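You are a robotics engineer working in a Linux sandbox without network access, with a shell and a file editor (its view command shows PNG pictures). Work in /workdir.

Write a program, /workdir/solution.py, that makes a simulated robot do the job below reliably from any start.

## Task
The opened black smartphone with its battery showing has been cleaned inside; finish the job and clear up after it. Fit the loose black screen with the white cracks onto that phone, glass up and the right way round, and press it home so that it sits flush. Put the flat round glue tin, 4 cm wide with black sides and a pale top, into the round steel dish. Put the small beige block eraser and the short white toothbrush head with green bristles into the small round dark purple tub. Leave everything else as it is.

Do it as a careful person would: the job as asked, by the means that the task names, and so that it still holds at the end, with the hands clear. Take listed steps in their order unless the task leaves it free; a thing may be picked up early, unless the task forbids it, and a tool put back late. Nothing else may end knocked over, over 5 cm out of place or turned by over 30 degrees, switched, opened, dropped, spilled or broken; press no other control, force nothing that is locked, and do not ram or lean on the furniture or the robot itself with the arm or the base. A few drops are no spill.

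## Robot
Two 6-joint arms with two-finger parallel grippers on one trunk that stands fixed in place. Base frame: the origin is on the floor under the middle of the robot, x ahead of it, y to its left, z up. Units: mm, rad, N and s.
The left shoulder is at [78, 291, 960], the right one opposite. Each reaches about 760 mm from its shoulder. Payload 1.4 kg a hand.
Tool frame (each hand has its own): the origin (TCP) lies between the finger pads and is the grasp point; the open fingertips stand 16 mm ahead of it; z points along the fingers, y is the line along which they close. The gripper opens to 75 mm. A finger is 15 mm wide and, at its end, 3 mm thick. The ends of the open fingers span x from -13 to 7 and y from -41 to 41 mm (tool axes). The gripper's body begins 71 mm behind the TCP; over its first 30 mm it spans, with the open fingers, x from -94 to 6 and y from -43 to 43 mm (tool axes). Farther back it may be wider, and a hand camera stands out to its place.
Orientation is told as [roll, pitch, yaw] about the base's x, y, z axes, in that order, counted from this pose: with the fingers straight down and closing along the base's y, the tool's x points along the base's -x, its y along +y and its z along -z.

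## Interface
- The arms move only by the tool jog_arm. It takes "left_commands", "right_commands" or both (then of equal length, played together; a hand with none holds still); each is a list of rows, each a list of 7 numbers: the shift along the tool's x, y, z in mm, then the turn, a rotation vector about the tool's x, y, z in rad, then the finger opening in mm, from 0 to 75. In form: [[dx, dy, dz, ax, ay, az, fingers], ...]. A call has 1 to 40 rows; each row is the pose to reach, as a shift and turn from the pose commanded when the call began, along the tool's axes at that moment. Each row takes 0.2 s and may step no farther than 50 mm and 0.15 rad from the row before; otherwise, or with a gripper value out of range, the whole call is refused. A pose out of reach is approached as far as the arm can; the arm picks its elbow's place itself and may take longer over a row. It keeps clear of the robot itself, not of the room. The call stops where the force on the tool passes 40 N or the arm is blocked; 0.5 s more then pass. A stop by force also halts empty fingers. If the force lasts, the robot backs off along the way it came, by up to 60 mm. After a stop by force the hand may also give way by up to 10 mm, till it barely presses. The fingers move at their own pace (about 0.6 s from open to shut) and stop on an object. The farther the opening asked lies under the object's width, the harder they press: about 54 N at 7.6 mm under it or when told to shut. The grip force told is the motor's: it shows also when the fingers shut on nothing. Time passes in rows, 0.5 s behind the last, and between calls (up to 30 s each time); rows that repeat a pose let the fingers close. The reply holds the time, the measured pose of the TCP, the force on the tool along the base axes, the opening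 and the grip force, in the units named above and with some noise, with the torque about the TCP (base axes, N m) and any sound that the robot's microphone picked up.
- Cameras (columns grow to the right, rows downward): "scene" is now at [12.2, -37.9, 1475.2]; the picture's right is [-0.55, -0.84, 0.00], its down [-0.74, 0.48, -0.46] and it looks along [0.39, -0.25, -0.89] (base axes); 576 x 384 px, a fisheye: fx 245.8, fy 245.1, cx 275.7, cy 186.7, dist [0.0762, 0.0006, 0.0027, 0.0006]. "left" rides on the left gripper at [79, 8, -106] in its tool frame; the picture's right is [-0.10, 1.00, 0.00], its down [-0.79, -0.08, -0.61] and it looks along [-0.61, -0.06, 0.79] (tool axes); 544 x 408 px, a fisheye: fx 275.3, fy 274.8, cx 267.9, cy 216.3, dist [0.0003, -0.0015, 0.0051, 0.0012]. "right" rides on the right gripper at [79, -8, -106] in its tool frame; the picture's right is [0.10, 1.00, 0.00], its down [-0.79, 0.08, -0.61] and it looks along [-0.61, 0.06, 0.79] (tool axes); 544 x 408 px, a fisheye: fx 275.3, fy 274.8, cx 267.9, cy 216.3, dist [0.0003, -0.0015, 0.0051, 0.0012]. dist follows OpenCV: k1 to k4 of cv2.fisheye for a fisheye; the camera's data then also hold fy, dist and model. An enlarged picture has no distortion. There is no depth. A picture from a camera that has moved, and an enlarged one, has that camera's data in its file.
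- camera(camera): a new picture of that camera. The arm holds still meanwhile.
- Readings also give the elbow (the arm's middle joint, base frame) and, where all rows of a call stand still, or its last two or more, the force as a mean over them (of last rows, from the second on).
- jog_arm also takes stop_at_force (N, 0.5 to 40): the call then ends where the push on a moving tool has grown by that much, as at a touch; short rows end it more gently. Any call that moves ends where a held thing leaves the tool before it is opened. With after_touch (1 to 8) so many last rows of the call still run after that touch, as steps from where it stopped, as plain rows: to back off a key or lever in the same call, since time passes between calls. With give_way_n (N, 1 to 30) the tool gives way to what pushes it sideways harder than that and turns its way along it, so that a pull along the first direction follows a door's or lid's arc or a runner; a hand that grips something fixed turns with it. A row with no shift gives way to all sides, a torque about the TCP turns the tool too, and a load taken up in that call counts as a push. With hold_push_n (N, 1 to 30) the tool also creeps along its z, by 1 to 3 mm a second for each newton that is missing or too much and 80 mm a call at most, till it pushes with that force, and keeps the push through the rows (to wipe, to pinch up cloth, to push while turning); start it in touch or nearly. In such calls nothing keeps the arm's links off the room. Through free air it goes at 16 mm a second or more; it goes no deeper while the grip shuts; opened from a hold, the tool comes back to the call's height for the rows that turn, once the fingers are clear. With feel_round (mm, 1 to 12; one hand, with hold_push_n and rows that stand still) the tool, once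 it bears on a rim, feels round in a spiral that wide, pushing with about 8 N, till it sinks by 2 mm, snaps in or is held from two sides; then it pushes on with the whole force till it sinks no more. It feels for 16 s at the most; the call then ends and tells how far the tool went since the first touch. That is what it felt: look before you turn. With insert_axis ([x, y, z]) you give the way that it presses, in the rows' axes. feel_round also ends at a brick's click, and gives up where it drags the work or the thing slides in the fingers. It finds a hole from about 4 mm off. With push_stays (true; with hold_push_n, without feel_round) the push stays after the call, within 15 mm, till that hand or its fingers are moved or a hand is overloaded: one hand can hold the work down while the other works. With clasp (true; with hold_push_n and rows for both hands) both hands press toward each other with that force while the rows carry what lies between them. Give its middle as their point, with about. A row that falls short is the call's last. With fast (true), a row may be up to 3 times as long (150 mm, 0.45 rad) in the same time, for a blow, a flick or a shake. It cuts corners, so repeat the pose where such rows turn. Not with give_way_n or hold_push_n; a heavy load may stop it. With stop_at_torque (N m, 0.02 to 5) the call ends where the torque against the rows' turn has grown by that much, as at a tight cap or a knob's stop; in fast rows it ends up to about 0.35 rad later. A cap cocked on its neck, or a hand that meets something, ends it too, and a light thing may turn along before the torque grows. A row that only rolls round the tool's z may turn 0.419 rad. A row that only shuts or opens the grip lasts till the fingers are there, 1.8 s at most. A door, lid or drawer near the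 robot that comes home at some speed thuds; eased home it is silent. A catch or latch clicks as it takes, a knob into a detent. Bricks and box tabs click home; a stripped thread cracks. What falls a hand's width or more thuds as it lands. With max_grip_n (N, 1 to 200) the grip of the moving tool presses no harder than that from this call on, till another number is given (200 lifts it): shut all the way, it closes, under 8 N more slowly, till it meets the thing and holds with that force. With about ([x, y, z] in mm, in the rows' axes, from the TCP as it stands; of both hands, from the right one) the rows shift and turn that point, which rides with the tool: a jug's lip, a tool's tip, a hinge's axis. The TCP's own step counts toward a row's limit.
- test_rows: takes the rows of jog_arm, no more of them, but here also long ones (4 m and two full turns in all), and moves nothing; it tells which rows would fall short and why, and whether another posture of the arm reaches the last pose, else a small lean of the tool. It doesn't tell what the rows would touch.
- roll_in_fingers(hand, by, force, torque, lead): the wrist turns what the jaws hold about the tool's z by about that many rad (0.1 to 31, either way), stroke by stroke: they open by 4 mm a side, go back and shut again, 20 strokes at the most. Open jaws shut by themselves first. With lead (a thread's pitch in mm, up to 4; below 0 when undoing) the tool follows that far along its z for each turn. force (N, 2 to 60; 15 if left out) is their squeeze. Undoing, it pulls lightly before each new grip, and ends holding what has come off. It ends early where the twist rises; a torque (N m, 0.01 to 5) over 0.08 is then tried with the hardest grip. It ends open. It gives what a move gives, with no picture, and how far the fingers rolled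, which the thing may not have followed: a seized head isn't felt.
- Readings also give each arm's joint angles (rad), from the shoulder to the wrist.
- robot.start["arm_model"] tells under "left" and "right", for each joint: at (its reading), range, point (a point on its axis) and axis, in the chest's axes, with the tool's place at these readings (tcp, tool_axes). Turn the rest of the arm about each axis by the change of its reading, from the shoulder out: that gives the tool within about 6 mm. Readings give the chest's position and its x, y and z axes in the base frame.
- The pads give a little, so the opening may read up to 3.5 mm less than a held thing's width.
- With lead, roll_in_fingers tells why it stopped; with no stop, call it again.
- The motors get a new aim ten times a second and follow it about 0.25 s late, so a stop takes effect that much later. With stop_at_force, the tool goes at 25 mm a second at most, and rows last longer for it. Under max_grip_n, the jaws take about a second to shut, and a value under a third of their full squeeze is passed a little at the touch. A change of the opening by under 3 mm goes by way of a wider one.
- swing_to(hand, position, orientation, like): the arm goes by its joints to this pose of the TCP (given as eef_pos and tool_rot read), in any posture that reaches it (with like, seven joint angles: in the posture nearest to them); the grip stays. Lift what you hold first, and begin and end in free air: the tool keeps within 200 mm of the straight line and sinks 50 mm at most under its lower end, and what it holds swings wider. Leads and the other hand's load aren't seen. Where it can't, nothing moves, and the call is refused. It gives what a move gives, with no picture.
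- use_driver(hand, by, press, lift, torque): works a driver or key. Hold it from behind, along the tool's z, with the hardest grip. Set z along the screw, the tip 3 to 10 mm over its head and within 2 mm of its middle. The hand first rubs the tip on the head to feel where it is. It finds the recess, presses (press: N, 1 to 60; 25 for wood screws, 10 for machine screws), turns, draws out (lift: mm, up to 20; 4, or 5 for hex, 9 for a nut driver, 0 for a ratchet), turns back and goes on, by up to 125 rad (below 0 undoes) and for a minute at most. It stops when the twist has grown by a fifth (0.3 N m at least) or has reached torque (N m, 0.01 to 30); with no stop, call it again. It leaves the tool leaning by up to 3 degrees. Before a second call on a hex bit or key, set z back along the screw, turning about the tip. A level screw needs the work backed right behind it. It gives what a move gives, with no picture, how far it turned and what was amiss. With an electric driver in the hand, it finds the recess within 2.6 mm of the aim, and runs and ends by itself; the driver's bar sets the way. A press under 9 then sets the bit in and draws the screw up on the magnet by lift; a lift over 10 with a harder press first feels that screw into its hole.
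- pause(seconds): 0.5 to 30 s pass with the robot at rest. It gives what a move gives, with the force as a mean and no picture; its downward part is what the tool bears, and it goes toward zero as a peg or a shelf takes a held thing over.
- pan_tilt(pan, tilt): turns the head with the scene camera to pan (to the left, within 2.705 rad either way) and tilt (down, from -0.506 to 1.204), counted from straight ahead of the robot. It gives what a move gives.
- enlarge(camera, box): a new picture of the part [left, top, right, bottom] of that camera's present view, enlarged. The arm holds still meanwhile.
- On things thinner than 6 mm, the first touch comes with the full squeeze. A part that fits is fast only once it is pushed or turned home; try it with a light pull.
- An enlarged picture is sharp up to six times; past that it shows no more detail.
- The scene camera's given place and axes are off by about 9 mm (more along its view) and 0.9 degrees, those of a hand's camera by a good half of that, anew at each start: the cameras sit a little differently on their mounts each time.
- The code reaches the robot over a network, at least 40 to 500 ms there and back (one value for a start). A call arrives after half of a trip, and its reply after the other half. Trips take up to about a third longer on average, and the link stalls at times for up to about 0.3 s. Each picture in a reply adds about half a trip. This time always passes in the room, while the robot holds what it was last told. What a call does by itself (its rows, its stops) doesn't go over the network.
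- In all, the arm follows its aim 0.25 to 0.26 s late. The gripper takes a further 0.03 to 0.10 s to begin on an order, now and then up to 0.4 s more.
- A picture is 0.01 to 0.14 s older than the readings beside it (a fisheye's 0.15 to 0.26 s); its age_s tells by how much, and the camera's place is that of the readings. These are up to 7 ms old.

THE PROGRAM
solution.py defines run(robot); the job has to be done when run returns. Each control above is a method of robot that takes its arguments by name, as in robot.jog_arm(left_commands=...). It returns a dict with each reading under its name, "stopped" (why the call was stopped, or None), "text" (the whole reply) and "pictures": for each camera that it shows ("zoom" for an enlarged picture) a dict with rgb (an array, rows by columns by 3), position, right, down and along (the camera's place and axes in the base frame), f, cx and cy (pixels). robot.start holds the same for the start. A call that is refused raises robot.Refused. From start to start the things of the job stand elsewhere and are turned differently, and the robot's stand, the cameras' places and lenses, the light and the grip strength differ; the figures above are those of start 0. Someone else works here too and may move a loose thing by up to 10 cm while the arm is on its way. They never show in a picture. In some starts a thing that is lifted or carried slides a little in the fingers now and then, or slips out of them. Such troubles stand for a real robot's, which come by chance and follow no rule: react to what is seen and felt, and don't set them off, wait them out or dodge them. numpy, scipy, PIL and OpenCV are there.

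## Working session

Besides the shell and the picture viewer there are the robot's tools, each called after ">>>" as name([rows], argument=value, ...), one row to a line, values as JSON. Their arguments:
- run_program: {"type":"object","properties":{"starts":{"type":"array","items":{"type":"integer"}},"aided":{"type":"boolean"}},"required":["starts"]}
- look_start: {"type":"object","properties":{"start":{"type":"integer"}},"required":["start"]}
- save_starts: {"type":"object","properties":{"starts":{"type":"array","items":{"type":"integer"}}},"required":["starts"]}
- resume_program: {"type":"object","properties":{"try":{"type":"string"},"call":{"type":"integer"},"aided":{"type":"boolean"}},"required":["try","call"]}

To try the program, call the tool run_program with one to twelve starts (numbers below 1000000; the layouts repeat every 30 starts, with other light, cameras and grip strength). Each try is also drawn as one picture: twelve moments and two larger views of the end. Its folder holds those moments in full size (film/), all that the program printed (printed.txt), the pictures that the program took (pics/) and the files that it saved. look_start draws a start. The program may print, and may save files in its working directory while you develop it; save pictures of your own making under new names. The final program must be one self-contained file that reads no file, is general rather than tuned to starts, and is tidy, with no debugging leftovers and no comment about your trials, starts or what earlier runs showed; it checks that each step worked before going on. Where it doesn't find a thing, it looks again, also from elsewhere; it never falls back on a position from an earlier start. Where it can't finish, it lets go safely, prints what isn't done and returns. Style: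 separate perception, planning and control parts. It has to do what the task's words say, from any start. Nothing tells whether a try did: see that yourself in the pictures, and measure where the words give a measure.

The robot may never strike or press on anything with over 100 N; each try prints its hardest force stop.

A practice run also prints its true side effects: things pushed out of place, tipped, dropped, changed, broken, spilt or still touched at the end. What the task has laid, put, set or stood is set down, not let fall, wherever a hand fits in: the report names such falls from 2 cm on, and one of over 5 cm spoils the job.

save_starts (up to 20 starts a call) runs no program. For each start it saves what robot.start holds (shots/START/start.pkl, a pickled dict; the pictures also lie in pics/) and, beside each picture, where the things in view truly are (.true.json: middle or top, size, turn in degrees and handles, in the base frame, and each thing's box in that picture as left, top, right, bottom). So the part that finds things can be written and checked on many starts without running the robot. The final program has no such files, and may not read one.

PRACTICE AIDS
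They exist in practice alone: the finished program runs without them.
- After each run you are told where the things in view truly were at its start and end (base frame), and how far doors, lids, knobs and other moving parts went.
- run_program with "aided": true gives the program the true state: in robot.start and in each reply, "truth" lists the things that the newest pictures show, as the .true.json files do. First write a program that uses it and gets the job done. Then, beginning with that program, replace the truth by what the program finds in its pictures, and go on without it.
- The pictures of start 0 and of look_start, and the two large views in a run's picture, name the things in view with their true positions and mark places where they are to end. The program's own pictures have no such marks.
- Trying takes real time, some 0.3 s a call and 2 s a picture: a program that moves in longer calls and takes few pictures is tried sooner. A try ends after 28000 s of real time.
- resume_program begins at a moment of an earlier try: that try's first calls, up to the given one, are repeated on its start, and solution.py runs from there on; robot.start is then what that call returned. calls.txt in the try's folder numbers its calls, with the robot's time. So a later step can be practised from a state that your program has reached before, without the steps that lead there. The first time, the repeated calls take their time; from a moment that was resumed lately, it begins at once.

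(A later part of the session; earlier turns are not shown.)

View /workdir/runs/041_start60/film.png

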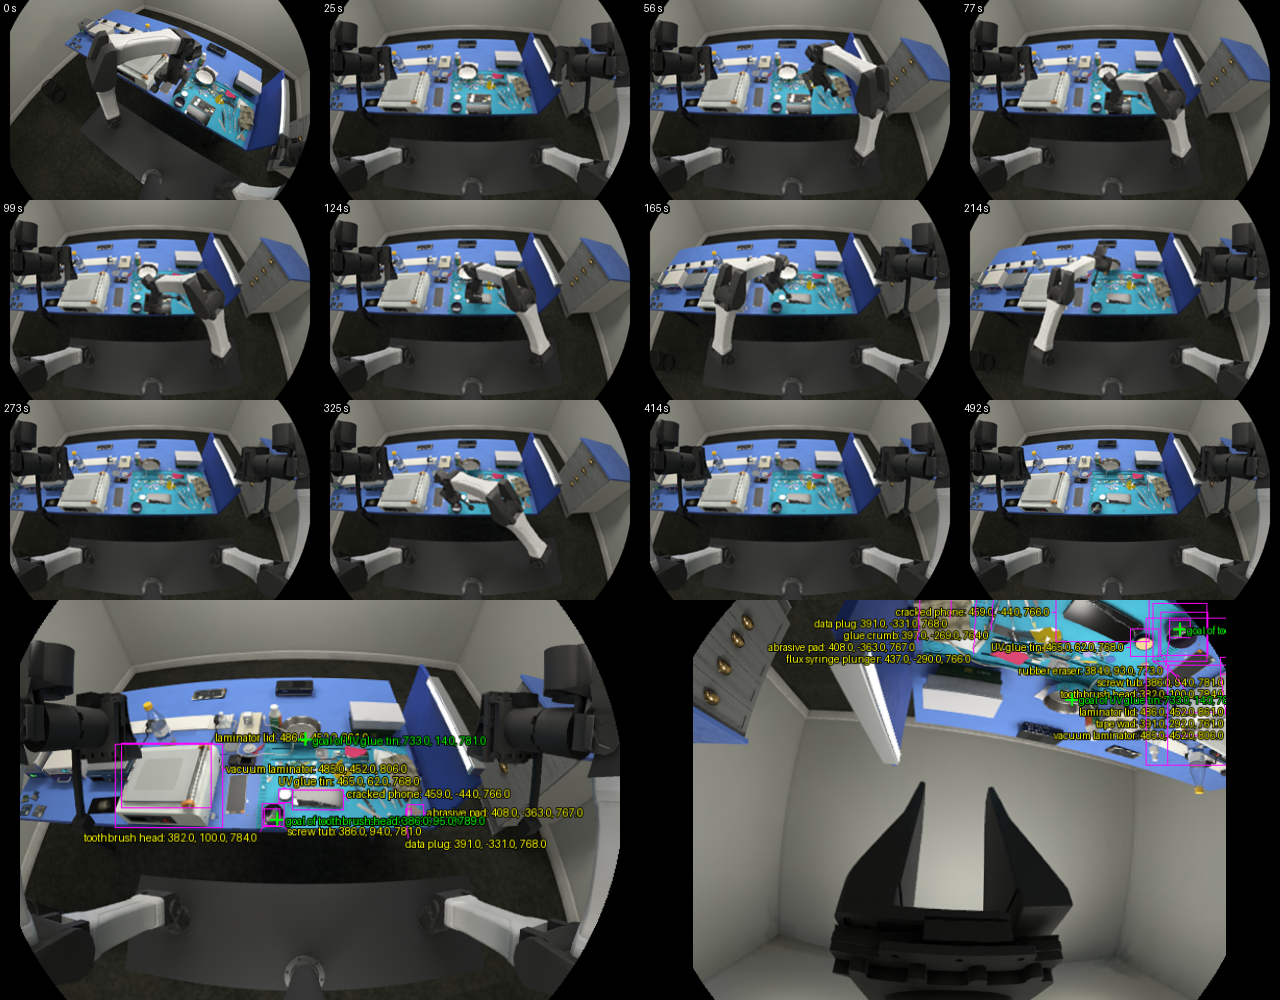

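```bash
cd /workdir; cat parts/p5_arm.py parts/p6_plan.py
```

```text
# ======================================================================
# Planning: the arm's reach
# ======================================================================

def damped_step(jacobian, miss, damping):
    return np.linalg.solve(jacobian.T @ jacobian + damping * np.eye(6), jacobian.T @ miss)


class Arm:
    """Kinematics of one arm, from the model that the robot gives at the start."""

    SHOULDER, ELBOW = 1, 2

    def __init__(self, start, side):
        model = start["arm_model"][side]
        self.used = [i for i, (low, high) in enumerate(model["range"]) if high > low]
        chest = pose(Rotation.from_matrix(np.array(start["chest axes"]).T).as_matrix(), start["chest position"])
        self.at = np.array(model["at"])[self.used]
        self.limits = np.array(model["range"])[self.used]
        self.points = apply(chest, np.array(model["point"])[self.used])
        axes = np.array(model["axis"])[self.used] @ chest[:3, :3].T
        self.axes = axes / np.linalg.norm(axes, axis=1, keepdims=True)
        self.tool = chest @ pose(Rotation.from_matrix(np.array(model["tool_axes"]).T).as_matrix(), model["tcp"])

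    def adjusted(self, offsets, frame):
        """The arm with joints that read off by offsets, in a shifted frame; its elbow never stretches out."""
        arm = copy.copy(self)
        arm.at, arm.tool = self.at - offsets, frame @ self.tool
        arm.points, arm.axes = apply(frame, self.points), self.axes @ frame[:3, :3].T
        arm.limits = self.limits.copy()
        arm.limits[self.ELBOW, 0] = 0.42
        return arm

    def _chain(self, joints):
        rotation, shift, axes, points = np.eye(3), np.zeros(3), [], []
        for axis, point, angle in zip(self.axes, self.points, joints - self.at):
            axes.append(rotation @ axis)
            points.append(rotation @ point + shift)
            rotation = rotation @ turn(axis * angle)
            shift = points[-1] - rotation @ point
        return pose(rotation, shift) @ self.tool, np.array(axes), np.array(points)

    def forward(self, joints):
        return self._chain(joints)[0]

    def jacobian(self, joints, lever):
        """The tool's pose, and how it shifts and turns (times lever) with each joint."""
        frame, axes, points = self._chain(joints)
        return frame, np.vstack([np.cross(axes, frame[:3, 3] - points).T, lever * axes.T])

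    def solve(self, goal, seed=None, lever=200):
        """Joint angles for a tool pose, and how far they fall short of it in mm; a turn counts times lever."""
        if seed is None:
            away = goal[:3, 3] - self.points[0]
            seed = [np.arctan2(away[1], away[0]) * self.axes[0, 2], 0.7, 1.3, 1.0, np.pi / 2, 0.0]
        joints, short = np.array(seed, float), np.inf
        for _ in range(40):
            frame, jacobian = self.jacobian(joints, lever)
            miss = np.r_[goal[:3, 3] - frame[:3, 3], lever * turn_vector(goal[:3, :3] @ frame[:3, :3].T)]
            short, before = np.linalg.norm(miss), short
            if short < 0.005 or abs(before - short) < 1e-3 * short:
                break
            change = damped_step(jacobian, miss, 16)
            stuck = np.where(change < 0, joints <= self.limits[:, 0], joints >= self.limits[:, 1])
            if stuck.any():
                change = damped_step(jacobian * ~stuck, miss, 16)
            joints = np.clip(joints + change * 0.4 / max(np.abs(change).max(), 0.4), *self.limits.T)
        return joints, short

    def margins(self, goal):
        """How far each joint stays from its ends at a pose, in rad; below 0 if the pose is out of reach."""
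        joints, short = self.solve(goal)
        return np.minimum(joints - self.limits[:, 0], self.limits[:, 1] - joints) if short < 0.5 else np.full(6, -1.0)


class Calibration:
    """Learns from sightings of the tool how an arm's readings and the map are off."""

    MIDDLE = pose(None, (500, 0, MAT))
    SPREAD = np.array([0.012, 0.012, 0.006, 0.06, 0.04, 0.05, 18, 12, 8, 0.008, 0.015, 0.008])
    NOISE = np.array([1.3, 1.3, 1.0, 0.005, 0.005, 0.005])

    def __init__(self, nominal):
        self.nominal, self.fixes, self.errors = nominal, [], np.zeros(12)
        self.arm = self._arm(self.errors)

    def _arm(self, errors):
        return self.nominal.adjusted(errors[:6], self.MIDDLE @ step(errors[6:]) @ inverse(self.MIDDLE))

    def _misses(self, errors):
        arm, misses = self._arm(errors), [errors / self.SPREAD]
        for joints, tool in self.fixes:
            frame = arm.forward(joints)
            misses.append(np.r_[tool[:3, 3] - frame[:3, 3], turn_vector(tool[:3, :3] @ frame[:3, :3].T)] / self.NOISE)
        return np.concatenate(misses)

    def add(self, joints, tool):
        self.fixes.append((joints, tool))
        self.errors = least_squares(self._misses, self.errors, x_scale=self.SPREAD, loss="soft_l1", f_scale=2.5).x
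        self.arm = self._arm(self.errors)


# ======================================================================
# Planning: grips, releases and ways that keep clear of things
# ======================================================================

TOE, CAMERA = np.array([6.0, 0.0, 16.0]), np.array([79.0, 0.0, -106.0])


def grid(xs, ys, zs):
    return np.stack(np.meshgrid(xs, ys, zs), axis=-1).reshape(-1, 3)


def gripper_points(opening, margin=0.0):
    """Points on the fingers, with a margin at their backs, and on the gripper's body and camera, in the tool's axes."""
    depths = np.array([16, 13, 10, 6, 2, -3, -8, -13, -19, -26, -35, -45])
    back = np.interp(-depths, [-z for _, z in FINGER_BACK], [x for x, _ in FINGER_BACK]) - margin
    thick = np.interp(-depths, [-z for _, z in FINGER_SIDE], [y for y, _ in FINGER_SIDE])
    parts = [grid([-94, -45, 6], [-43, 0, 43], [-71]), grid([66, 92], [-22, 0, 22], [-93, -119]),
             grid([25, 45], [-15, 15], [-95])]
    for side, x, y in itertools.product((1, -1), (FINGER_FRONT, (back + FINGER_FRONT) / 2, back), (0, thick)):
        parts.append(np.stack(np.broadcast_arrays(x, side * (opening / 2 + y), depths), axis=1))
    return np.vstack(parts)


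class Obstacles:
    """What stands on the bench, as upright solids: a distance in the plan and a height for each."""

    def __init__(self, survey, without):
        self.solids = {}
        for name, frame in survey.things.items():
            if name != without:
                self.put(name, frame)
        self.tones = survey.tones
        clutter = self.tones.bench < 0.5
        if without in survey.things:
            clutter &= self._shape(without, survey.things[without])(self.tones.points) > 4
        clutter = cv2.morphologyEx(clutter.astype(np.uint8), cv2.MORPH_OPEN, np.ones((3, 3)))
        self.free = cv2.distanceTransform(1 - clutter, cv2.DIST_L2, 3) * self.tones.grain

    def put(self, name, frame):
        top = {"phone": 2, "screen": 1, "brush": 10, "eraser": 6, "dish": 4}.get(name, 1)
        self.solids[name] = self._shape(name, frame), frame[2, 3] + top

    @staticmethod
    def _shape(name, frame):
        def outside(points):
            x, y, _ = np.moveaxis(apply(inverse(frame), points), -1, 0)
            if name in ("phone", "screen"):
                return box_distance(x, y, *PHONE_SIZE)
            if name == "brush":
                return np.minimum(box_distance(x, y, BRUSH_LENGTH, BRUSH_NECK), box_distance(x - 18, y, 30, 14))
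            middle, half = {"tin": (0, TIN_WIDTH / 2), "eraser": (0, 15), "tub": (TUB_RADIUS, 3),
                            "dish": (DISH_RADIUS - 5, 6)}[name]
            return np.abs(np.hypot(x, y) - middle) - half
        return outside

    @staticmethod
    def _gap(beside, above):
        return np.hypot(np.maximum(beside, 0), np.maximum(above, 0)) + np.minimum(np.maximum(beside, above), 0)

    def clearance(self, points):
        """The least distance of points from the known things; the last axis but one lists the points."""
        gaps = [self._gap(shape(points), points[..., 2] - top).min(axis=-1) for shape, top in self.solids.values()]
        return np.min(gaps, axis=0) if gaps else np.full(points.shape[:-2], 50.0)

    def clutter_clearance(self, points):
        """The least distance of points from the small things that lie about, taken to be low."""
        u, v = self.tones.cells(points).T
        beside = map_coordinates(self.free, [v, u], order=1, mode="nearest")
        return float(self._gap(beside, points[:, 2] - MAT - 6).min())

    def lift(self, points, margin):
        """How far points have to be raised to pass over everything."""
        needs = [np.max((top + margin - points[:, 2])[shape(points) < 1.5 * margin], initial=0)
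                 for shape, top in self.solids.values()]
        return max([MAT + 8 + margin - points[:, 2].min(), 0] + needs)

    def way(self, start, goal, points, margin=9.0):
        """Poses that carry points, given in the tool's axes, low over the bench from start to goal."""
        count = int(distance(start, goal) / 12) + 2
        climb = max(goal[2, 3] - start[2, 3], 0)
        frames = [between(start, raised(goal, -climb), part) for part in np.linspace(0, 1, count)]
        needs = np.array([self.lift(apply(frame, points), margin) for frame in frames])
        needs[-1] = max(needs[-1], climb)
        steps = np.abs(np.subtract.outer(np.arange(count), np.arange(count)))
        return [raised(frame, lift) for frame, lift in zip(frames, np.max(needs - 8 * steps, axis=1))]


@dataclass
class Item:
    """A small thing to put away. Its places count from the pose that its finder gives."""

    name: str
    body: np.ndarray      # points on its surface
    width: float          # across the grip
    least: float          # across the narrowest grip that holds it
    opening: float        # of the fingers on their way down
    depth: float          # of the fingertips below its pose
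    holds: tuple          # where along its x it may be gripped
    dip: float            # how far its far end is lowered to go into the holder
    span: float           # how far from its expected place a hand's camera seeks it
    noise: tuple          # the finder's error along it, across it and in height

    @property
    def holder(self):
        return HOLDERS[self.name]


def drum(width, height):
    return np.vstack([Outline.ellipse(width, width, 16).points - [0, 0, z] for z in (0, height)])


BRUSH_BODY = np.vstack([grid(np.linspace(-31, 3, 8), [-3.5, 3.5], [-3.5, 3.5]), grid([7, 19, 31], [-6, 6], [-3.5, 9])])
ITEMS = [
    Item("tin", drum(TIN_WIDTH, TIN_HEIGHT), width=TIN_WIDTH, least=TIN_WIDTH, opening=55, depth=8.5,
         holds=(0,), dip=0.0, span=55, noise=(0.8, 0.8, 0.4)),
    Item("eraser", drum(ERASER_WIDTH + 3, ERASER_HEIGHT), width=ERASER_WIDTH, least=ERASER_HEIGHT, opening=33,
         depth=5.0, holds=(-3.5,), dip=0.0, span=45, noise=(0.5, 0.5, 4.0)),
    Item("brush", BRUSH_BODY, width=BRUSH_NECK, least=BRUSH_NECK, opening=18, depth=3.5,
         holds=(-2, -7), dip=0.62, span=55, noise=(2.5, 0.5, 4.0)),
]
HOLDER_DEPTHS = {"dish": DISH_RIM - DISH_FLOOR, "tub": TUB_RIM - TUB_FLOOR}
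SPARE_OPENING = 9.0


@dataclass
class Transfer:
    """How one arm takes an item and sets it into its holder; the poses count from those things' places."""

    side: str
    place: np.ndarray
    deeper: float
    hold: float
    grip_yaw: float
    grip_tilt: float
    release: np.ndarray
    merit: float


def grip_pose(item, frame, hold, yaw, tilt):
    """The tool's pose for a grip; yaw counts from the item's own, and the tool leans with a slanted item."""
    _, aside, up = turn([0, 0, -yaw_of(frame) - yaw]) @ frame[:3, 2]
    rotation = pointing(yaw_of(frame) + yaw, tilt, np.arctan2(-aside, up))
    overhang = (item.opening - item.width) / 2 + 3
    return raised(pose(rotation, apply(frame, [hold, 0, -item.depth]) - rotation @ TOE), overhang * abs(aside))


def look_height(tilt):
    """How far above a grip the hand hovers so that its camera looks down steeply enough."""
    ahead, _, height = pointing(0, tilt) @ (CAMERA - TOE)
    return max(26.0, 0.72 * abs(ahead) - height)


def outward(arm, frame):
    """The heading from an arm's shoulder to a pose."""
    away = frame[:3, 3] - arm.points[0]
    return float(np.arctan2(away[1], away[0]))


def reach_merit(arm, goal):
    """Rates a pose and the way up from it by the joints' margins; a nearly straight arm moves unsteadily."""
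    margins = np.minimum(arm.margins(goal), arm.margins(raised(goal, 60)) + 0.05)
    if margins.min() < 0.07:
        return -np.inf
    return min(margins.min(), 0.25) / 0.25 - (max(0.36 - margins[Arm.ELBOW], 0) / 0.16) ** 2


def best_grip(arm, item, frame, tilt, obstacles):
    """(merit, hold, yaw) of the best grip at a tilt."""
    ahead = outward(arm, frame) - yaw_of(frame)
    yaws = (0, np.pi) if item.dip else ahead + np.linspace(-1.2, 1.2, 13)
    fingers, options = gripper_points(item.opening, 8.0), []
    for hold, yaw in itertools.product(item.holds, yaws):
        goal = grip_pose(item, frame, hold, yaw, tilt)
        points = apply(goal, fingers)
        clear = obstacles.clearance(points)
        camera = apply(raised(goal, look_height(tilt)), CAMERA)
        sight_lines = np.linspace(camera, apply(frame, item.body[item.body[:, 2] >= 0]), 14)[:-2]
        merit = (min(clear, 12) / 6 + min(obstacles.clutter_clearance(points), 5) / 5 - 0.6 * abs(wrap(yaw - ahead))
                 - 0.8 * (1 - np.cos(yaw + yaw_of(frame))) - 4 * abs(goal[2, 1])
                 + min(obstacles.clearance(sight_lines.reshape(-1, 3)), 10) / 3)
        options.append((merit - (max(6 - clear, 0) / 2.5) ** 2 if clear > -3 else -np.inf, hold, yaw))
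    reachable = [(merit + reach_merit(arm, grip_pose(item, frame, hold, yaw, tilt)), hold, yaw)
                 for merit, hold, yaw in sorted(options, reverse=True)[:6] if merit > -np.inf]
    return max(reachable, default=(-np.inf, 0, 0))


def best_release(arm, item, in_tool, holder, obstacles):
    """(merit, tool pose) of the best way to set down an item that has the pose in_tool in the tool's axes."""
    held, tilt = apply(in_tool, item.body), np.arctan2(-in_tool[0, 2], -in_tool[2, 2])
    points = np.vstack([gripper_points(item.width + SPARE_OPENING), held])
    span = 22 if item.holder == "dish" else 12
    changes = (0, 0.12) if item.dip else (0, 0.15, -0.15, 0.3, -0.3, 0.45)
    best = (-np.inf, None)
    for turned, change in itertools.product((0, -0.4, 0.4), changes):
        yaw = outward(arm, holder) + turned
        rotation = pointing(yaw, tilt - item.dip + change)
        floor = holder[2, 3] - HOLDER_DEPTHS[item.holder] - (held @ rotation.T)[:, 2].min()
        offsets = grid(np.linspace(-span, span, 13), [0], [1.0, 4.0, 8.0, 12.0])
        middle = rotation @ (held.max(axis=0) + held.min(axis=0)) / 2
        places = np.r_[(holder[:3, 3] - middle)[:2], floor] + offsets @ turn([0, 0, yaw]).T
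        clear = obstacles.clearance(places[:, None] + points @ rotation.T)
        wanted = -15 if item.holder == "dish" else 0
        merits = np.minimum(clear, 6) / 2 - offsets[:, 2] / 6 - np.abs(offsets[:, 0] - wanted) / 40
        choice = np.argmax(merits)
        merit = merits[choice] - 5 * change ** 2 - abs(turned) - 4 * max(item.dip - tilt - 0.15, 0)
        if clear[choice] > 0.5 and merit + 1 > best[0]:
            goal = pose(rotation, places[choice])
            best = max(best, (merit + reach_merit(arm, goal), goal), key=lambda option: option[0])
    return best


def plan_transfer(arms, item, survey, obstacles, failed):
    """The best way to put an item away with either arm, or None.

    Ways like those that failed at the same place count less, and the fingers go deeper after them.
    """
    frame, holder = survey.things[item.name], survey.things[item.holder]
    failed = [plan for plan in failed if apart(plan.place, frame) < 10]
    deeper, plans = min(len(failed), 2), []
    for (side, arm), tilt in itertools.product(arms.items(), (0.2, 0.35, 0.5, 0.6, 0.7, 0.78)):
        merit, hold, yaw = best_grip(arm, item, frame, tilt, obstacles)
        if merit > -np.inf:
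            in_tool = inverse(grip_pose(item, frame, hold, yaw, tilt)) @ frame
            more, release = best_release(arm, item, in_tool, holder, obstacles)
            if more > -np.inf:
                merit += more - tilt - sum(plan.side == side and abs(plan.grip_tilt - tilt) < 0.05 for plan in failed)
                plans.append(Transfer(side, frame, deeper, hold, yaw, tilt, inverse(holder) @ release, merit))
    return max(plans, key=lambda plan: plan.merit, default=None)


def over(frame, height, along=0.0, tilt=0.0):
    """The tool's pose with its fingertips at a height over a phone or screen, closing across it."""
    rotation = pointing(0, tilt)
    return frame @ pose(rotation, np.array([along, 0, height]) - rotation @ [6 * np.sign(tilt), 0, 16])


def plan_fitting(arms, screen, phone):
    """(side, end, tilt) for taking the screen to the phone; end turns their poses to the gripper's heading."""
    plans = []
    for tilt in (0.0, 0.2, 0.4):
        for (side, arm), yaw in itertools.product(arms.items(), (0, np.pi)):
            end = level(0, 0, 0, yaw)
            merit = min(reach_merit(arm, over(frame @ end, 0, tilt=tilt)) for frame in (screen, phone))
            if merit > -np.inf:
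                ease = min(arm.margins(over(phone @ end, 0, tilt=tilt)).min(), 1)
                plans.append((merit + 0.1 * ease - 3 * tilt, (side, end, tilt)))
    return max(plans, key=lambda plan: plan[0], default=(0, None))[1]


def resting(screen, phone):
    """The pose in which the screen lies at its place in the plan: on the mat, on the phone, or leaning on it."""
    flat = laid_flat(screen, 0)
    points = grid(np.linspace(-75, 75, 51), np.linspace(-33, 33, 34), [0])
    on_phone = box_distance(*apply(inverse(phone) @ flat, points).T[:2], *PHONE_SIZE) < 0
    floor = np.where(on_phone, PHONE_TOP + 2, SCREEN_TOP)
    ahead, aside, height = linprog([0, 0, 1], -(points + [0, 0, 1]), -floor, bounds=(None, None)).x
    return flat @ pose(turn([aside, -ahead, 0]), (0, 0, height))


def lookouts(arm):
    """Poses high over the bench from which a hand's camera sees much of it."""
    side = np.sign(arm.points[0, 1])
    places = [pose(None, (x, side * y, MAT + 170)) for x, y in ((400, 140), (340, 40), (430, 250))]
    return [pose(pointing(0.6 * outward(arm, place)), place[:3, 3]) for place in places]
```

```bash
cd /workdir; cat parts/p7_hand.py
```

```text
# ======================================================================
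# Control: one hand
# ======================================================================

OPEN = 75.0


class Halted(Exception):
    """A step ended early, because something was in the way, had moved or was lost."""


# Pictures that make no sense can also end a step, by way of the fits.
TROUBLE = (Halted, ValueError, cv2.error)


class Hand:
    """Moves one hand in the map's frame, making up for its joints' friction and its readings' errors."""

    SLACK = np.array([3.0, 12.0, 2.0, 1.0, 3.0, 5.0]) / 1000
    PARKED = np.array([0.0, -0.35, 1.40, 1.35, np.pi / 2, 0.0])

    def __init__(self, robot, side):
        self.robot, self.side = robot, side
        self.nominal = Arm(robot.start, side)
        self.calibration = Calibration(self.nominal)
        self.reply = robot.start
        self.opening = OPEN
        self.snaps = 0
        self.command, self.aim_known = self.joints(), True
        self.sag = np.zeros(6)
        self.shift, self.twist = np.zeros(3), np.eye(3)
        self.mount = inverse(self.reading()) @ View(robot.start["pictures"][side]).pose

    @property
    def arm(self):
        return self.calibration.arm

    def reading(self):
        rotation = Rotation.from_euler("xyz", self.reply[self.side + "_tool_rot"]).as_matrix() @ DOWN
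        return pose(rotation, self.reply[self.side + "_eef_pos"])

    def joints(self):
        rounded = np.array(self.reply[self.side + "_joint angles"])[self.nominal.used]
        return self.nominal.solve(self.reading(), rounded)[0]

    def width(self):
        return self.reply[self.side + "_width"]

    def pose(self):
        """Where the tool is: the calibrated arm's pose, plus what the last sighting nearby added to that."""
        modelled = self.arm.forward(self.joints())
        return pose(self.twist @ modelled[:3, :3], modelled[:3, 3] + self.shift)

    def as_modelled(self, goal):
        return pose(self.twist.T @ goal[:3, :3], goal[:3, 3] - self.shift)

    def is_at(self, tool):
        """Takes note of where the tool has been seen to be."""
        self.calibration.add(self.joints(), tool)
        modelled = self.arm.forward(self.joints())
        self.shift, self.twist = tool[:3, 3] - modelled[:3, 3], tool[:3, :3] @ modelled[:3, :3].T

    def leave_place(self):
        """Drops the part of the correction that holds only near the last sighting."""
        self.shift, self.twist = np.zeros(3), np.eye(3)

    def _call(self, control, **arguments):
        try:
            reply = control(**arguments)
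        except self.robot.Refused as refusal:
            raise Halted(f"the robot refused: {refusal}") from refusal
        self.snaps += any("heard" in line and "snap" in line for line in reply["text"].splitlines())
        return reply

    def _play(self, commands, **options):
        """Sends joint commands as rows, one for each."""
        for first in range(0, len(commands), 40):
            part = commands[first:first + 40]
            origin = inverse(self.nominal.forward(self.command))
            frames = [origin @ self.nominal.forward(joints) for joints in part]
            rows = [[*map(float, f[:3, 3]), *map(float, turn_vector(f[:3, :3])), float(self.opening)] for f in frames]
            self.reply = self._call(self.robot.jog_arm, **{self.side + "_commands": rows}, **options)
            self.command = part[-1]
            TRACE(self)  #dbg
            if self.reply["stopped"]:
                self.command, self.aim_known = self.joints() + self.sag, False
                raise Halted(str(self.reply["stopped"]))

    def _follow(self, path, learn=0.3, rest=3):
        """Runs along joint angles, leading each joint by its slack in the way that it turns, and comes to rest."""
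        start = self.joints()
        way, commands = np.zeros(6), []
        for before, joints in zip([start] + path, path):
            way = np.clip(way + (joints - before) / 0.003, -1, 1)
            commands.append(np.clip(joints + self.sag + way * self.SLACK, *self.nominal.limits.T))
        self._play(self._in_rows(commands) + commands[-1:] * rest)
        self.sag += learn * np.clip(path[-1] - self.joints(), -0.01, 0.01)

    def _in_rows(self, commands):
        """Fills in commands so that no row steps too far."""
        rows = []
        for before, after in zip([self.command] + commands, commands):
            gap = inverse(self.nominal.forward(before)) @ self.nominal.forward(after)
            count = 1 + int(max(np.linalg.norm(gap[:3, 3]) / 42, np.linalg.norm(turn_vector(gap[:3, :3])) / 0.125,
                                np.abs(after - before).max() / 0.1))
            rows += [before + (after - before) * (i + 1) / count for i in range(count)]
        return rows

    @staticmethod
    def _eased(count):
        return (1 - np.cos(np.pi * np.arange(1, count + 1) / count)) / 2

    def move(self, *goals, pace=25.0, learn=0.3, strict=True):
        """Goes straight from pose to pose, at about pace mm a row; unless strict, the tool may lean to get there."""
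        frames = [self.as_modelled(goal) for goal in (self.pose(), *goals)]
        marks = np.cumsum([0] + [distance(a, b) + 1e-6 for a, b in zip(frames, frames[1:])])
        path, joints = [], self.joints()
        for mark in marks[-1] * self._eased(int(marks[-1] / pace) + 2):
            leg = min(np.searchsorted(marks, mark), len(goals)) - 1
            part = (mark - marks[leg]) / (marks[leg + 1] - marks[leg])
            joints, short = self.arm.solve(between(frames[leg], frames[leg + 1], part), joints, 200 if strict else 20)
            if strict and short > 15:
                raise Halted("out of reach")
            path.append(joints)
        self._follow(path, learn)

    def rise(self, height, pace=8.0):
        self.move(raised(self.pose(), height), pace=pace, learn=0, strict=False)

    def miss(self, goal):
        """How far the tool is from a pose, as a shift and turn in the goal's axes."""
        gap = inverse(goal) @ self.pose()
        return np.r_[gap[:3, 3], turn_vector(gap[:3, :3])]

    def nudge(self, goal, learn=0.2, rows=1):
        """One small step towards a pose; the shoulder, which moves in jerks, is left still where that will do."""
        joints, goal = self.joints(), self.as_modelled(goal)
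        frame, jacobian = self.arm.jacobian(joints, 60)
        miss = np.r_[goal[:3, 3] - frame[:3, 3], 60 * turn_vector(goal[:3, :3] @ frame[:3, :3].T)]
        change = damped_step(jacobian, miss, 1)
        if abs(change[Arm.SHOULDER]) < 0.008:
            jacobian[:, Arm.SHOULDER] = 0
            change = damped_step(jacobian, miss, 100)
        self._follow([joints + change * (i + 1) / rows for i in range(rows)], learn, rest=2)

    def settle(self, goal, within=1.0, pace=25.0, tries=8):
        """Goes to a pose and corrects till the readings agree with it, within so many mm along each axis."""
        free_sag = self.sag.copy()
        if np.linalg.norm(self.miss(goal) * [1, 1, 1, 150, 150, 150]) > 7:
            self.move(goal, pace=pace)
        for tried in range(tries):
            miss = np.abs(self.miss(goal))
            if np.all(miss[:3] < within) and np.all(miss[3:] < np.mean(within) / 60):
                return
            if tried > 1 and np.linalg.norm(miss[:3]) > 3.5: SAY('slow settle', tried, miss[:3])  #dbg
            if tried > 1 and np.linalg.norm(miss[:3]) > 7:
                self.sag = free_sag
                raise Halted("something is in the way")
            self.nudge(goal)

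    def swing(self, *postures):
        """Goes by the joints through postures, in free air."""
        path, start = [], self.joints()
        for posture in postures:
            count = int(np.abs(posture - start).max() / 0.06) + 2
            path += [start + (posture - start) * part for part in self._eased(count)]
            start = posture
        self._follow(path)

    def fingers(self, opening, force=None, rows=3):
        self.opening = opening
        self._play([self.command] * rows, **({} if force is None else {"max_grip_n": force}))

    def holding(self):
        """Whether the fingers have stopped on something."""
        return self.width() > self.opening + 2.5

    def still_holding(self):
        """The same, once the fingers have had time to close on what may be left between them."""
        self.fingers(self.opening, rows=5)
        return self.holding()

    def let_go(self):
        self.fingers(min(self.width() + SPARE_OPENING, OPEN), rows=4)

    def park(self):
        """Draws the hand up and back to its shoulder, then turns the arm straight ahead."""
        self.swing(np.r_[self.joints()[0], self.PARKED[1:]], self.PARKED)
        self.leave_place()
        if not self.aim_known:
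            goal = self.nominal.forward(self.PARKED)
            self.reply = self._call(self.robot.swing_to, hand=self.side, position=goal[:3, 3].tolist(),
                                    orientation=Rotation.from_matrix(goal[:3, :3] @ DOWN).as_euler("xyz").tolist())
            self.command, self.aim_known, self.sag = self.PARKED, True, np.zeros(6)

    def withdraw(self):
        """Lets go, rises straight out of the work and parks; where the way is blocked, it rises higher first."""
        for clear in (85, 130, 180):
            try:
                if self.holding():
                    self.let_go()
                height = MAT + clear - self.pose()[2, 3]
                if height > 0:
                    self.rise(height, pace=12)
                return self.park()
            except Halted as reason:
                print("The way back is blocked:", reason)

    def reach_out(self, goal):
        """Leaves the parked posture for a pose above the bench."""
        joints = self.arm.solve(goal)[0]
        self.swing(np.r_[joints[0], self.PARKED[1:]], joints)

    def picture(self, held=()):
        """A picture without the gripper and the thing whose points, in the tool's axes, are given."""
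        return self._placed(self._call(self.robot.camera, camera=self.side)["pictures"][self.side], held)

    def located_picture(self, bench_map):
        """A picture from which the hand also learns where it truly is."""
        view = self.picture()
        camera = bench_map.locate(view, rough=not self.calibration.fixes)
        if camera is not None:
            self.is_at(camera @ inverse(self.mount))
            view.pose = camera
            SAY('  cal', self.side, np.degrees(self.calibration.errors[:6]), self.calibration.errors[6:9], 'left', self.shift)  #dbg
        return view

    def enlarged(self, wide, points):
        """An enlarged picture of the part of a wide view that shows some points."""
        reply = self._call(self.robot.enlarge, camera=self.side, box=box_round(wide, points, 12))
        view = self._placed(reply["pictures"]["zoom"], ())
        view.pose = wide.pose
        return view

    def _placed(self, picture, held):
        view = View(picture)
        view.pose = self.pose() @ self.mount
        blank_gripper(view, self.mount, self.width())
        if len(held):
            blank(view, apply(inverse(self.mount), held), 1)
        return view

    def get_ready(self):
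        """Draws back from wherever it starts, parks, and finds its camera's place."""
        drawn_back = self.pose()
        drawn_back[0, 3] = min(drawn_back[0, 3], 200)
        try:
            self.move(drawn_back, strict=False)
        except Halted as reason:
            print("Could not draw back:", reason)
        self.withdraw()
        self.find_mount()

    def find_mount(self):
        """Finds where the camera sits on the hand from the outline of its fingers."""
        sightings = []
        for opening in (36.0, OPEN):
            self.fingers(opening, rows=4)
            view = View(self._call(self.robot.enlarge, camera=self.side, box=[150, 130, 390, 370])["pictures"]["zoom"])
            view.pose = self.mount
            sightings.append((view, finger_outline(opening)))
        tool, share = fit_outline(sightings, np.eye(4), [5, 5, 5, 0.007, 0.007, 0.007], (14, 8, 4, 2, 1), brightness)
        if share > 0.5:
            self.mount = inverse(tool) @ self.mount
        KEEP('fing', self.side, sightings, share)  #dbg
        SAY('calib', round(share, 2), self.mount[:3, 3])  #dbg


def box_round(wide, points, margin):
    """The square part of a view that shows some points."""
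    pixels = wide.project(points)
    height, width = wide.usable.shape
    half = min(np.ptp(pixels, axis=0).max() / 2 + margin, height / 2)
    u, v = np.clip((pixels.min(axis=0) + pixels.max(axis=0)) / 2, half, [width - half, height - half])
    return [int(u - half), int(v - half), int(u + half), int(v + half)]
```

```bash
cd /workdir; cat parts/p8_job.py
```

```text
# ======================================================================
# Control: the job
# ======================================================================

class Head:
    """Takes sharp overview pictures of the bench; its camera's pose sets the map's frame."""

    SPOTS = [(x, y, MAT) for x in (400, 620) for y in (-200, 0, 200)]

    def __init__(self, robot):
        self.robot = robot
        robot.pan_tilt(pan=0.0, tilt=1.0)
        self.wide = View(robot.camera(camera="scene")["pictures"]["scene"])
        self.boxes = [box_round(self.wide, [spot], 50) for spot in self.SPOTS]
        self.first = None

    def survey(self):
        views = [View(self.robot.enlarge(camera="scene", box=box)["pictures"]["zoom"]) for box in self.boxes]
        for view in views:
            view.pose = self.wide.pose
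        if self.first is None:
            self.level(views)
        KEEP('tiles', views)  #dbg
        survey = Survey(views, self.first)
        self.first = self.first or survey
        SURVEY(survey)  #dbg
        return survey

    def level(self, views):
        """Sets the camera's height and lean right by the phone, whose size is known and which lies flat."""
        phone = find_slabs(views, Survey.CENTRE, Survey.HALF, 12).get("phone")
        if phone is not None:
            self.wide.pose = laid_flat(phone, PHONE_TOP) @ inverse(phone) @ self.wide.pose
        for view in views:
            view.pose = self.wide.pose


class Stowing:
    """One try at putting a small thing into its holder."""

    def __init__(self, hand, item, plan, survey, obstacles):
        self.hand, self.item, self.plan, self.survey, self.obstacles = hand, item, plan, survey, obstacles
        self.held, self.taken_at = None, None

    def run(self):
        self.take()
        try:
            self.put()
        except TROUBLE:
            if self.hand.still_holding():
                self.put_back()
            raise

    def grip(self, frame, height=0.0):
        return raised(grip_pose(self.item, frame, self.plan.hold, self.plan.grip_yaw, self.plan.grip_tilt), height)

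    def see_from_above(self):
        """The thing's pose, from a hand's picture and the survey's together."""
        item, mapped = self.item, self.survey.things[self.item.name]
        view = self.hand.located_picture(self.survey.map)
        seen = find(item.name, [view], mapped[:3, 3], item.span)
        KEEP('sight', item.name, view, self.hand.pose(), mapped, seen, (), self.hand.mount)  #dbg
        if seen is None:
            raise Halted(f"the {item.name} is not where it was")
        frame, mismatch = triangulate(seen, view.pose[:3, 3], mapped, self.survey.eyes[item.name], item.noise)
        SAY('sight', item.name, 'd', frame[:3, 3] - mapped[:3, 3], 'mis', round(mismatch, 1))  #dbg
        if mismatch > 8:
            raise Halted(f"the {item.name} has moved")
        return frame

    def see_closely(self, frame):
        """The thing's pose once more, from just over it."""
        item, view = self.item, self.hand.picture()
        seen = find(item.name, [view], frame[:3, 3], item.span, frame[2, 3])
        KEEP('close', item.name, view, self.hand.pose(), frame, seen)  #dbg
        SAY('close: not seen' if seen is None else 'close %s' % (seen[:3, 3] - frame[:3, 3]).round(1))  #dbg
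        seen = frame if seen is None else slid(seen, view.pose[:3, 3], frame[2, 3])
        if apart(seen, frame) > 10 or bare(view, seen, 4) > 0.7:
            raise Halted(f"the {item.name} has moved")
        return seen

    def see_holder(self):
        name = self.item.holder
        mapped, view = self.survey.things[name], self.hand.picture(self.held)
        seen = find(name, [view], mapped[:3, 3], 65) if name == "tub" else None
        KEEP('holder', name, view, self.hand.pose(), mapped, seen)  #dbg
        SAY('holder', name, None if seen is None else seen[:3, 3] - mapped[:3, 3])  #dbg
        if seen is not None and apart(seen, mapped) < 10:
            return between(mapped, seen, 0.5)
        if bare(view, mapped, RADII[name] - 6) > 0.25:
            raise Halted(f"the {name} has moved")
        return mapped

    def take(self):
        hand, item = self.hand, self.item
        hand.opening = item.opening
        hover = look_height(self.plan.grip_tilt)
        hand.reach_out(self.grip(self.survey.things[item.name], hover + 44))
        frame = self.see_from_above()
        hand.move(self.grip(frame, hover), pace=12)
        frame = self.see_closely(frame)
        hand.settle(self.grip(frame, item.depth + 5), 1.5, pace=8)
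        hand.move(self.grip(frame, -self.plan.deeper), pace=5, learn=0)
        hand.settle(self.grip(frame, -self.plan.deeper), 1.2, tries=4)
        KEEP('grasp', item.name, hand.picture(), hand.pose(), frame)  #dbg
        SAY('at grip', hand.miss(self.grip(frame))[:3], 'toe', apply(hand.pose(), TOE), TR(hand, item.name))  #dbg
        hand.fingers(0, force=20, rows=6)
        SAY('width', hand.width(), TR(hand, item.name))  #dbg
        if not item.least - 4.5 < hand.width() < item.width + 8:
            hand.fingers(item.opening)
            raise Halted(f"the fingers missed the {item.name}")
        self.taken_at = hand.pose()
        self.held = apply(inverse(hand.pose()) @ frame, item.body)
        self.held[:, 1] -= self.held[:, 1].mean()
        hand.leave_place()

    def carry(self, goal):
        """Carries the thing low over the bench to a pose, or to just above it."""
        points = np.vstack([gripper_points(self.item.width), self.held])
        self.hand.move(*self.obstacles.way(self.hand.pose(), goal, points), pace=18)
        self.check_hold()

    def check_hold(self):
        if not self.hand.holding():
            raise Halted(f"the {self.item.name} has slipped out")

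    def put(self):
        hand, item = self.hand, self.item
        holder = self.survey.things[item.holder]
        height = holder[2, 3] + 8 - apply(holder @ self.plan.release, self.held)[:, 2].min()
        self.carry(raised(holder @ self.plan.release, height))
        SAY('carried', apply(hand.pose(), self.held).mean(0), TR(hand, item.name))  #dbg
        release = self.see_holder() @ self.plan.release
        hand.settle(raised(release, height - 3), 1.5, pace=8, tries=3)
        self.check_hold()
        hand.move(release, pace=6, learn=0)
        hand.settle(release, 2.5, tries=2)
        KEEP('release', item.name, hand.picture(), hand.pose(), self.held)  #dbg
        SAY('lowered', hand.miss(release)[:3], apply(hand.pose(), self.held).mean(0), 'low', apply(hand.pose(), self.held)[:, 2].min(), TR(hand, item.name, item.holder))  #dbg
        hand.let_go()
        SAY('let go', TR(hand, item.name, item.holder))  #dbg

    def put_back(self):
        self.carry(self.taken_at)
        self.hand.move(raised(self.taken_at, 2), pace=5, learn=0)


class Fitting:
    """One try at laying the screen on the phone and pressing it home."""

    # How far the screen's and the phone's poses may be off at a look.
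    LOOSE = [5, 5, 4, 0.03, 0.012, 0.05], [4, 4, 3, 0.008, 0.008, 0.03]
    LIFTED = [4, 1.5, 2, 0.03, 0.06, 0.02], [3, 3, 2, 0.005, 0.005, 0.02]
    CARRIED = [0.4, 0.4, 1.5, 0.01, 0.02, 0.005], [4, 4, 2, 0.005, 0.005, 0.02]
    HOVERING = [0.3, 0.3, 0.7, 0.005, 0.01, 0.004], [1.5, 1.2, 0.7, 0.002, 0.002, 0.006]

    NARROW = 64.0

    def __init__(self, hand, end, tilt, bench_map, screen, phone):
        self.hand, self.tilt, self.map = hand, tilt, bench_map
        self.screen, self.phone = screen @ end, phone @ end
        self.held, self.taken_at = None, None
        self.snaps_before = hand.snaps

    def run(self):
        self.approach()
        if apart(self.screen, self.phone) < 2.5:
            self.press()
        if not self.home():
            self.take()
            try:
                self.lay()
            except TROUBLE:
                if self.hand.still_holding():
                    self.put_back()
                raise
            self.press()

    def home(self):
        return self.hand.snaps > self.snaps_before

    def over(self, frame, height, along=0.0):
        return over(frame, height, along, self.tilt)

    def offset(self):
        """The screen's place and yaw as counted from the phone."""
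        gap = inverse(self.phone) @ self.screen
        return np.r_[gap[:3, 3], yaw_of(gap)]

    def see(self, spreads, reaches, wide=None):
        """Looks at the screen and the phone; tells for each what share of its edge was found."""
        hand = self.hand
        if self.held is not None:
            if not hand.holding():
                raise Halted("the screen has slipped out")
            self.screen = hand.pose() @ self.held
        wide = wide or hand.picture()
        views = [wide, hand.enlarged(wide, corners(self.screen, (185, 75)))]
        frames, shares = fit_pair(views, [self.screen, self.phone], spreads, reaches)
        KEEP('see', views, hand.pose(), [self.screen, self.phone], frames, shares, self.held, spreads, reaches)  #dbg
        SAY('see', np.round(100 * np.array(shares)).astype(int), 'ds', six(inverse(self.screen) @ frames[0]), 'dp', six(inverse(self.phone) @ frames[1])[[0, 1, 2, 5]], 'rel', six(inverse(frames[1]) @ frames[0]))  #dbg
        self.screen, self.phone = (new if share > 0.4 else old
                                   for old, new, share in zip((self.screen, self.phone), frames, shares))
        if self.held is not None:
            self.held = inverse(hand.pose()) @ self.screen
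        return shares

    def approach(self):
        hand = self.hand
        hand.opening = self.NARROW
        hand.reach_out(self.over(self.screen, 60, 20))
        wide = hand.located_picture(self.map)
        screen_share, phone_share = self.see(self.LOOSE, (6, 3, 1.5, 1), wide)
        if max(screen_share, phone_share * (apart(self.screen, self.phone) < 5)) < 0.4:
            raise Halted("the screen is not where it was")

    def line_up(self):
        hand = self.hand
        hand.opening = self.NARROW
        for _ in range(3):
            hand.settle(self.over(self.screen, 6.5), 1.0, pace=10)
            if max(self.see(self.LOOSE, (5, 3, 1.5, 1))) < 0.4:
                raise Halted("the screen is not where it was")
            miss = np.abs(hand.miss(self.over(self.screen, 6.5)))
            if miss[1] < 1.2 and miss[3:].max() < 0.015:
                break

    def take(self):
        """Spreads the fingertips just over the glass, so that they find even a narrow gap at its edge, and grips it."""
        hand = self.hand
        self.line_up()
        hand.nudge(self.over(self.screen, 3.2), 0, 2)
        hand.settle(self.over(self.screen, 0.8), (2.0, 1.2, 0.8), tries=3)
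        SAY('on glass', hand.miss(self.over(self.screen, 0))[:3])  #dbg
        hand.fingers(OPEN)
        self.see(self.LIFTED, (4, 2, 1))
        for height in (-2.3, -4.5, -5.8):
            hand.nudge(self.over(self.screen, height), 0, 2)
        self.close_on_edges()
        self.taken_at = hand.pose()
        self.held = inverse(hand.pose()) @ self.screen
        self.held[1:3, 3] = 0, np.clip(self.held[2, 3], 12, 15)
        hand.rise(max(PHONE_TOP + 15 - self.screen[2, 3], 12), pace=4)

    def close_on_edges(self):
        """Shuts the fingers; where they catch the phone under the screen as well, they try again a little higher."""
        hand = self.hand
        for _ in range(5):
            SAY('closing at', hand.miss(self.over(self.screen, 0))[:3], TR(hand, 'phone', 'screen'))  #dbg
            hand.fingers(55, force=20, rows=6)
            SAY('width', hand.width())  #dbg
            if hand.width() < 66:
                break
            if hand.width() < 70.4:
                return
            depth = hand.miss(self.over(self.screen, 0))[2]
            hand.fingers(OPEN)
            hand.settle(self.over(self.screen, max(0.8 - depth, -2.0)), (1.5, 1.0, 0.4), tries=4)
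        raise Halted("the fingers missed the screen")

    def above(self, height, along=0.0):
        """The tool's pose that holds the screen's top face at a height over the phone."""
        return self.phone @ pose(None, (along, 0, height)) @ inverse(self.held)

    def lay(self):
        """Shows the camera the screen's near end, then the phone's, and lines the two up just over the rim."""
        hand = self.hand
        self.see(self.LIFTED, (5, 3, 2, 1))
        hand.move(self.above(16, -8), pace=10)
        self.see((self.LIFTED[0], self.HOVERING[1]), (5, 3, 2, 1))
        SAY('held', six(pose(DOWN) @ self.held), TR(hand, 'phone', 'screen'))  #dbg
        hand.move(self.above(12, 12), pace=6)
        if self.see(self.CARRIED, (9, 5, 2, 1))[1] < 0.5:
            raise Halted("the phone is not where it was")
        for _ in range(6):
            hand.settle(self.above(5.8, 0.4), (0.6, 0.6, 1.2), pace=4, tries=5)
            self.see(self.HOVERING, (3, 1.5, 1))
            along, across, height, yaw = self.offset()
            if abs(along - 0.3) < 0.9 and abs(across) < 0.9 and height < 7.5 and abs(yaw) < 0.012:
                break
        SAY('down', TR(hand, 'phone', 'screen'))  #dbg
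        hand.let_go()
        self.held = None
        hand.rise(10, pace=4)
        SAY('laid', TR(hand, 'phone', 'screen'))  #dbg

    def put_back(self):
        self.hand.move(raised(self.taken_at, 19), pace=10)
        self.hand.move(raised(self.taken_at, 3), pace=4, learn=0)

    def press(self):
        """Presses the glass till it snaps in; the soft arm turns each mm of aim beyond it into about a newton."""
        hand = self.hand
        hand.fingers(30.0)
        hand.move(self.over(self.phone, 10), pace=8)
        for depth in (7, 14):
            hand.move(self.over(self.phone, -depth), pace=3, learn=0)
            SAY('pressed', hand.snaps, hand.miss(self.over(self.phone, 2))[:3], hand.reply[hand.side + '_ft_force'], TR(hand, 'phone', 'screen'))  #dbg
            if self.home():
                break
        hand.rise(12, pace=6)


class Job:
    """Runs the steps, looks at the outcome of each, and tries again where it is not as wanted."""

    TRIES = 6

    def __init__(self, robot):
        self.robot, self.head, self.survey = robot, None, None
        self.hands = {side: Hand(robot, side) for side in ("left", "right")}
        self.undone = {"screen": "the screen is not pressed home on the phone"}
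        self.undone.update({item.name: f"the {item.name} is not in the {item.holder}" for item in ITEMS})

    def run(self):
        self.get_ready()
        if self.fit_screen():
            del self.undone["screen"]
        for item in ITEMS * 2:
            if item.name in self.undone and self.stow(item):
                del self.undone[item.name]

    def get_ready(self):
        """Clears the view, maps the bench, and lets each hand find its place on that map."""
        for hand in self.hands.values():
            hand.get_ready()
        self.head = Head(self.robot)
        self.survey = self.head.survey()
        for hand in self.hands.values():
            self.look_out(hand, lambda view: bool(hand.calibration.fixes))

    def arms(self):
        return {side: hand.arm for side, hand in self.hands.items() if hand.calibration.fixes}

    def look_out(self, hand, enough):
        """Takes pictures from high over the bench till one of them is enough."""
        try:
            for number, place in enumerate(lookouts(hand.arm)):
                (hand.move if number else hand.reach_out)(place)
                if enough(hand.located_picture(self.survey.map)):
                    break
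        except TROUBLE as reason:
            print("Could not look from there:", reason)
        hand.withdraw()

    def seek(self, settled):
        """Looks again with the head, then with each hand, till settled() holds; tells whether it does."""
        def enough(view):
            self.survey.add([view])
            SURVEY(self.survey)  #dbg
            return settled()

        if not settled():
            self.survey = self.head.survey()
        for side in self.arms():
            if not settled():
                self.look_out(self.hands[side], enough)
        return settled()

    def attempt(self, action):
        """Runs one try of a step, clears the view of the bench and surveys the outcome."""
        try:
            action.run()
        except TROUBLE as reason:
            print("Starting over:", reason)
            SAY('HALTED', reason)  #dbg
        action.hand.withdraw()
        self.survey = self.head.survey()

    def screen_and_phone(self, last_phone):
        """Their poses, or None; a phone that the screen has come to cover is where it was last seen."""
        screen, phone = (self.survey.things.get(name) for name in ("screen", "phone"))
        if (screen is None or phone is None) and last_phone is not None:
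            phone = last_phone if phone is None else phone
            screen = find_screen_on(self.survey.newest, phone)
        return None if screen is None or phone is None else (resting(screen, phone), phone)

    def fit_screen(self):
        phone = None
        for _ in range(self.TRIES):
            if not self.seek(lambda: self.screen_and_phone(phone) is not None):
                return False
            screen, phone = self.screen_and_phone(phone)
            plan = plan_fitting(self.arms(), screen, phone)
            SAY('PLAN screen', plan and (plan[0], plan[2]), six(screen), six(phone))  #dbg
            if plan is None:
                return False
            side, end, tilt = plan
            fitting = Fitting(self.hands[side], end, tilt, self.survey.map, screen, phone)
            self.attempt(fitting)
            if fitting.home():
                return True
            phone = laid_flat(fitting.phone @ end, PHONE_TOP)
        return False

    def stow(self, item):
        failed = []
        for tries_left in range(self.TRIES, -1, -1):
            if not self.seek(lambda: item.name in self.survey.stowed or self.survey.lies_outside(item.name)):
                return False
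            if item.name in self.survey.stowed:
                return True
            obstacles = Obstacles(self.survey, item.name)
            plan = plan_transfer(self.arms(), item, self.survey, obstacles, failed) if tries_left else None
            SAY('PLAN', item.name, plan and (plan.side, round(plan.grip_yaw, 2), plan.grip_tilt, plan.deeper))  #dbg
            if plan is None:
                return False
            self.attempt(Stowing(self.hands[plan.side], item, plan, self.survey, obstacles))
            failed.append(plan)


def run(robot):
    job = Job(robot)
    try:
        job.run()
    except TROUBLE as reason:
        print("Giving up:", reason)
        for hand in job.hands.values():
            hand.withdraw()
    print("Not done: " + "; ".join(job.undone.values()) if job.undone else "The job is done.")
```

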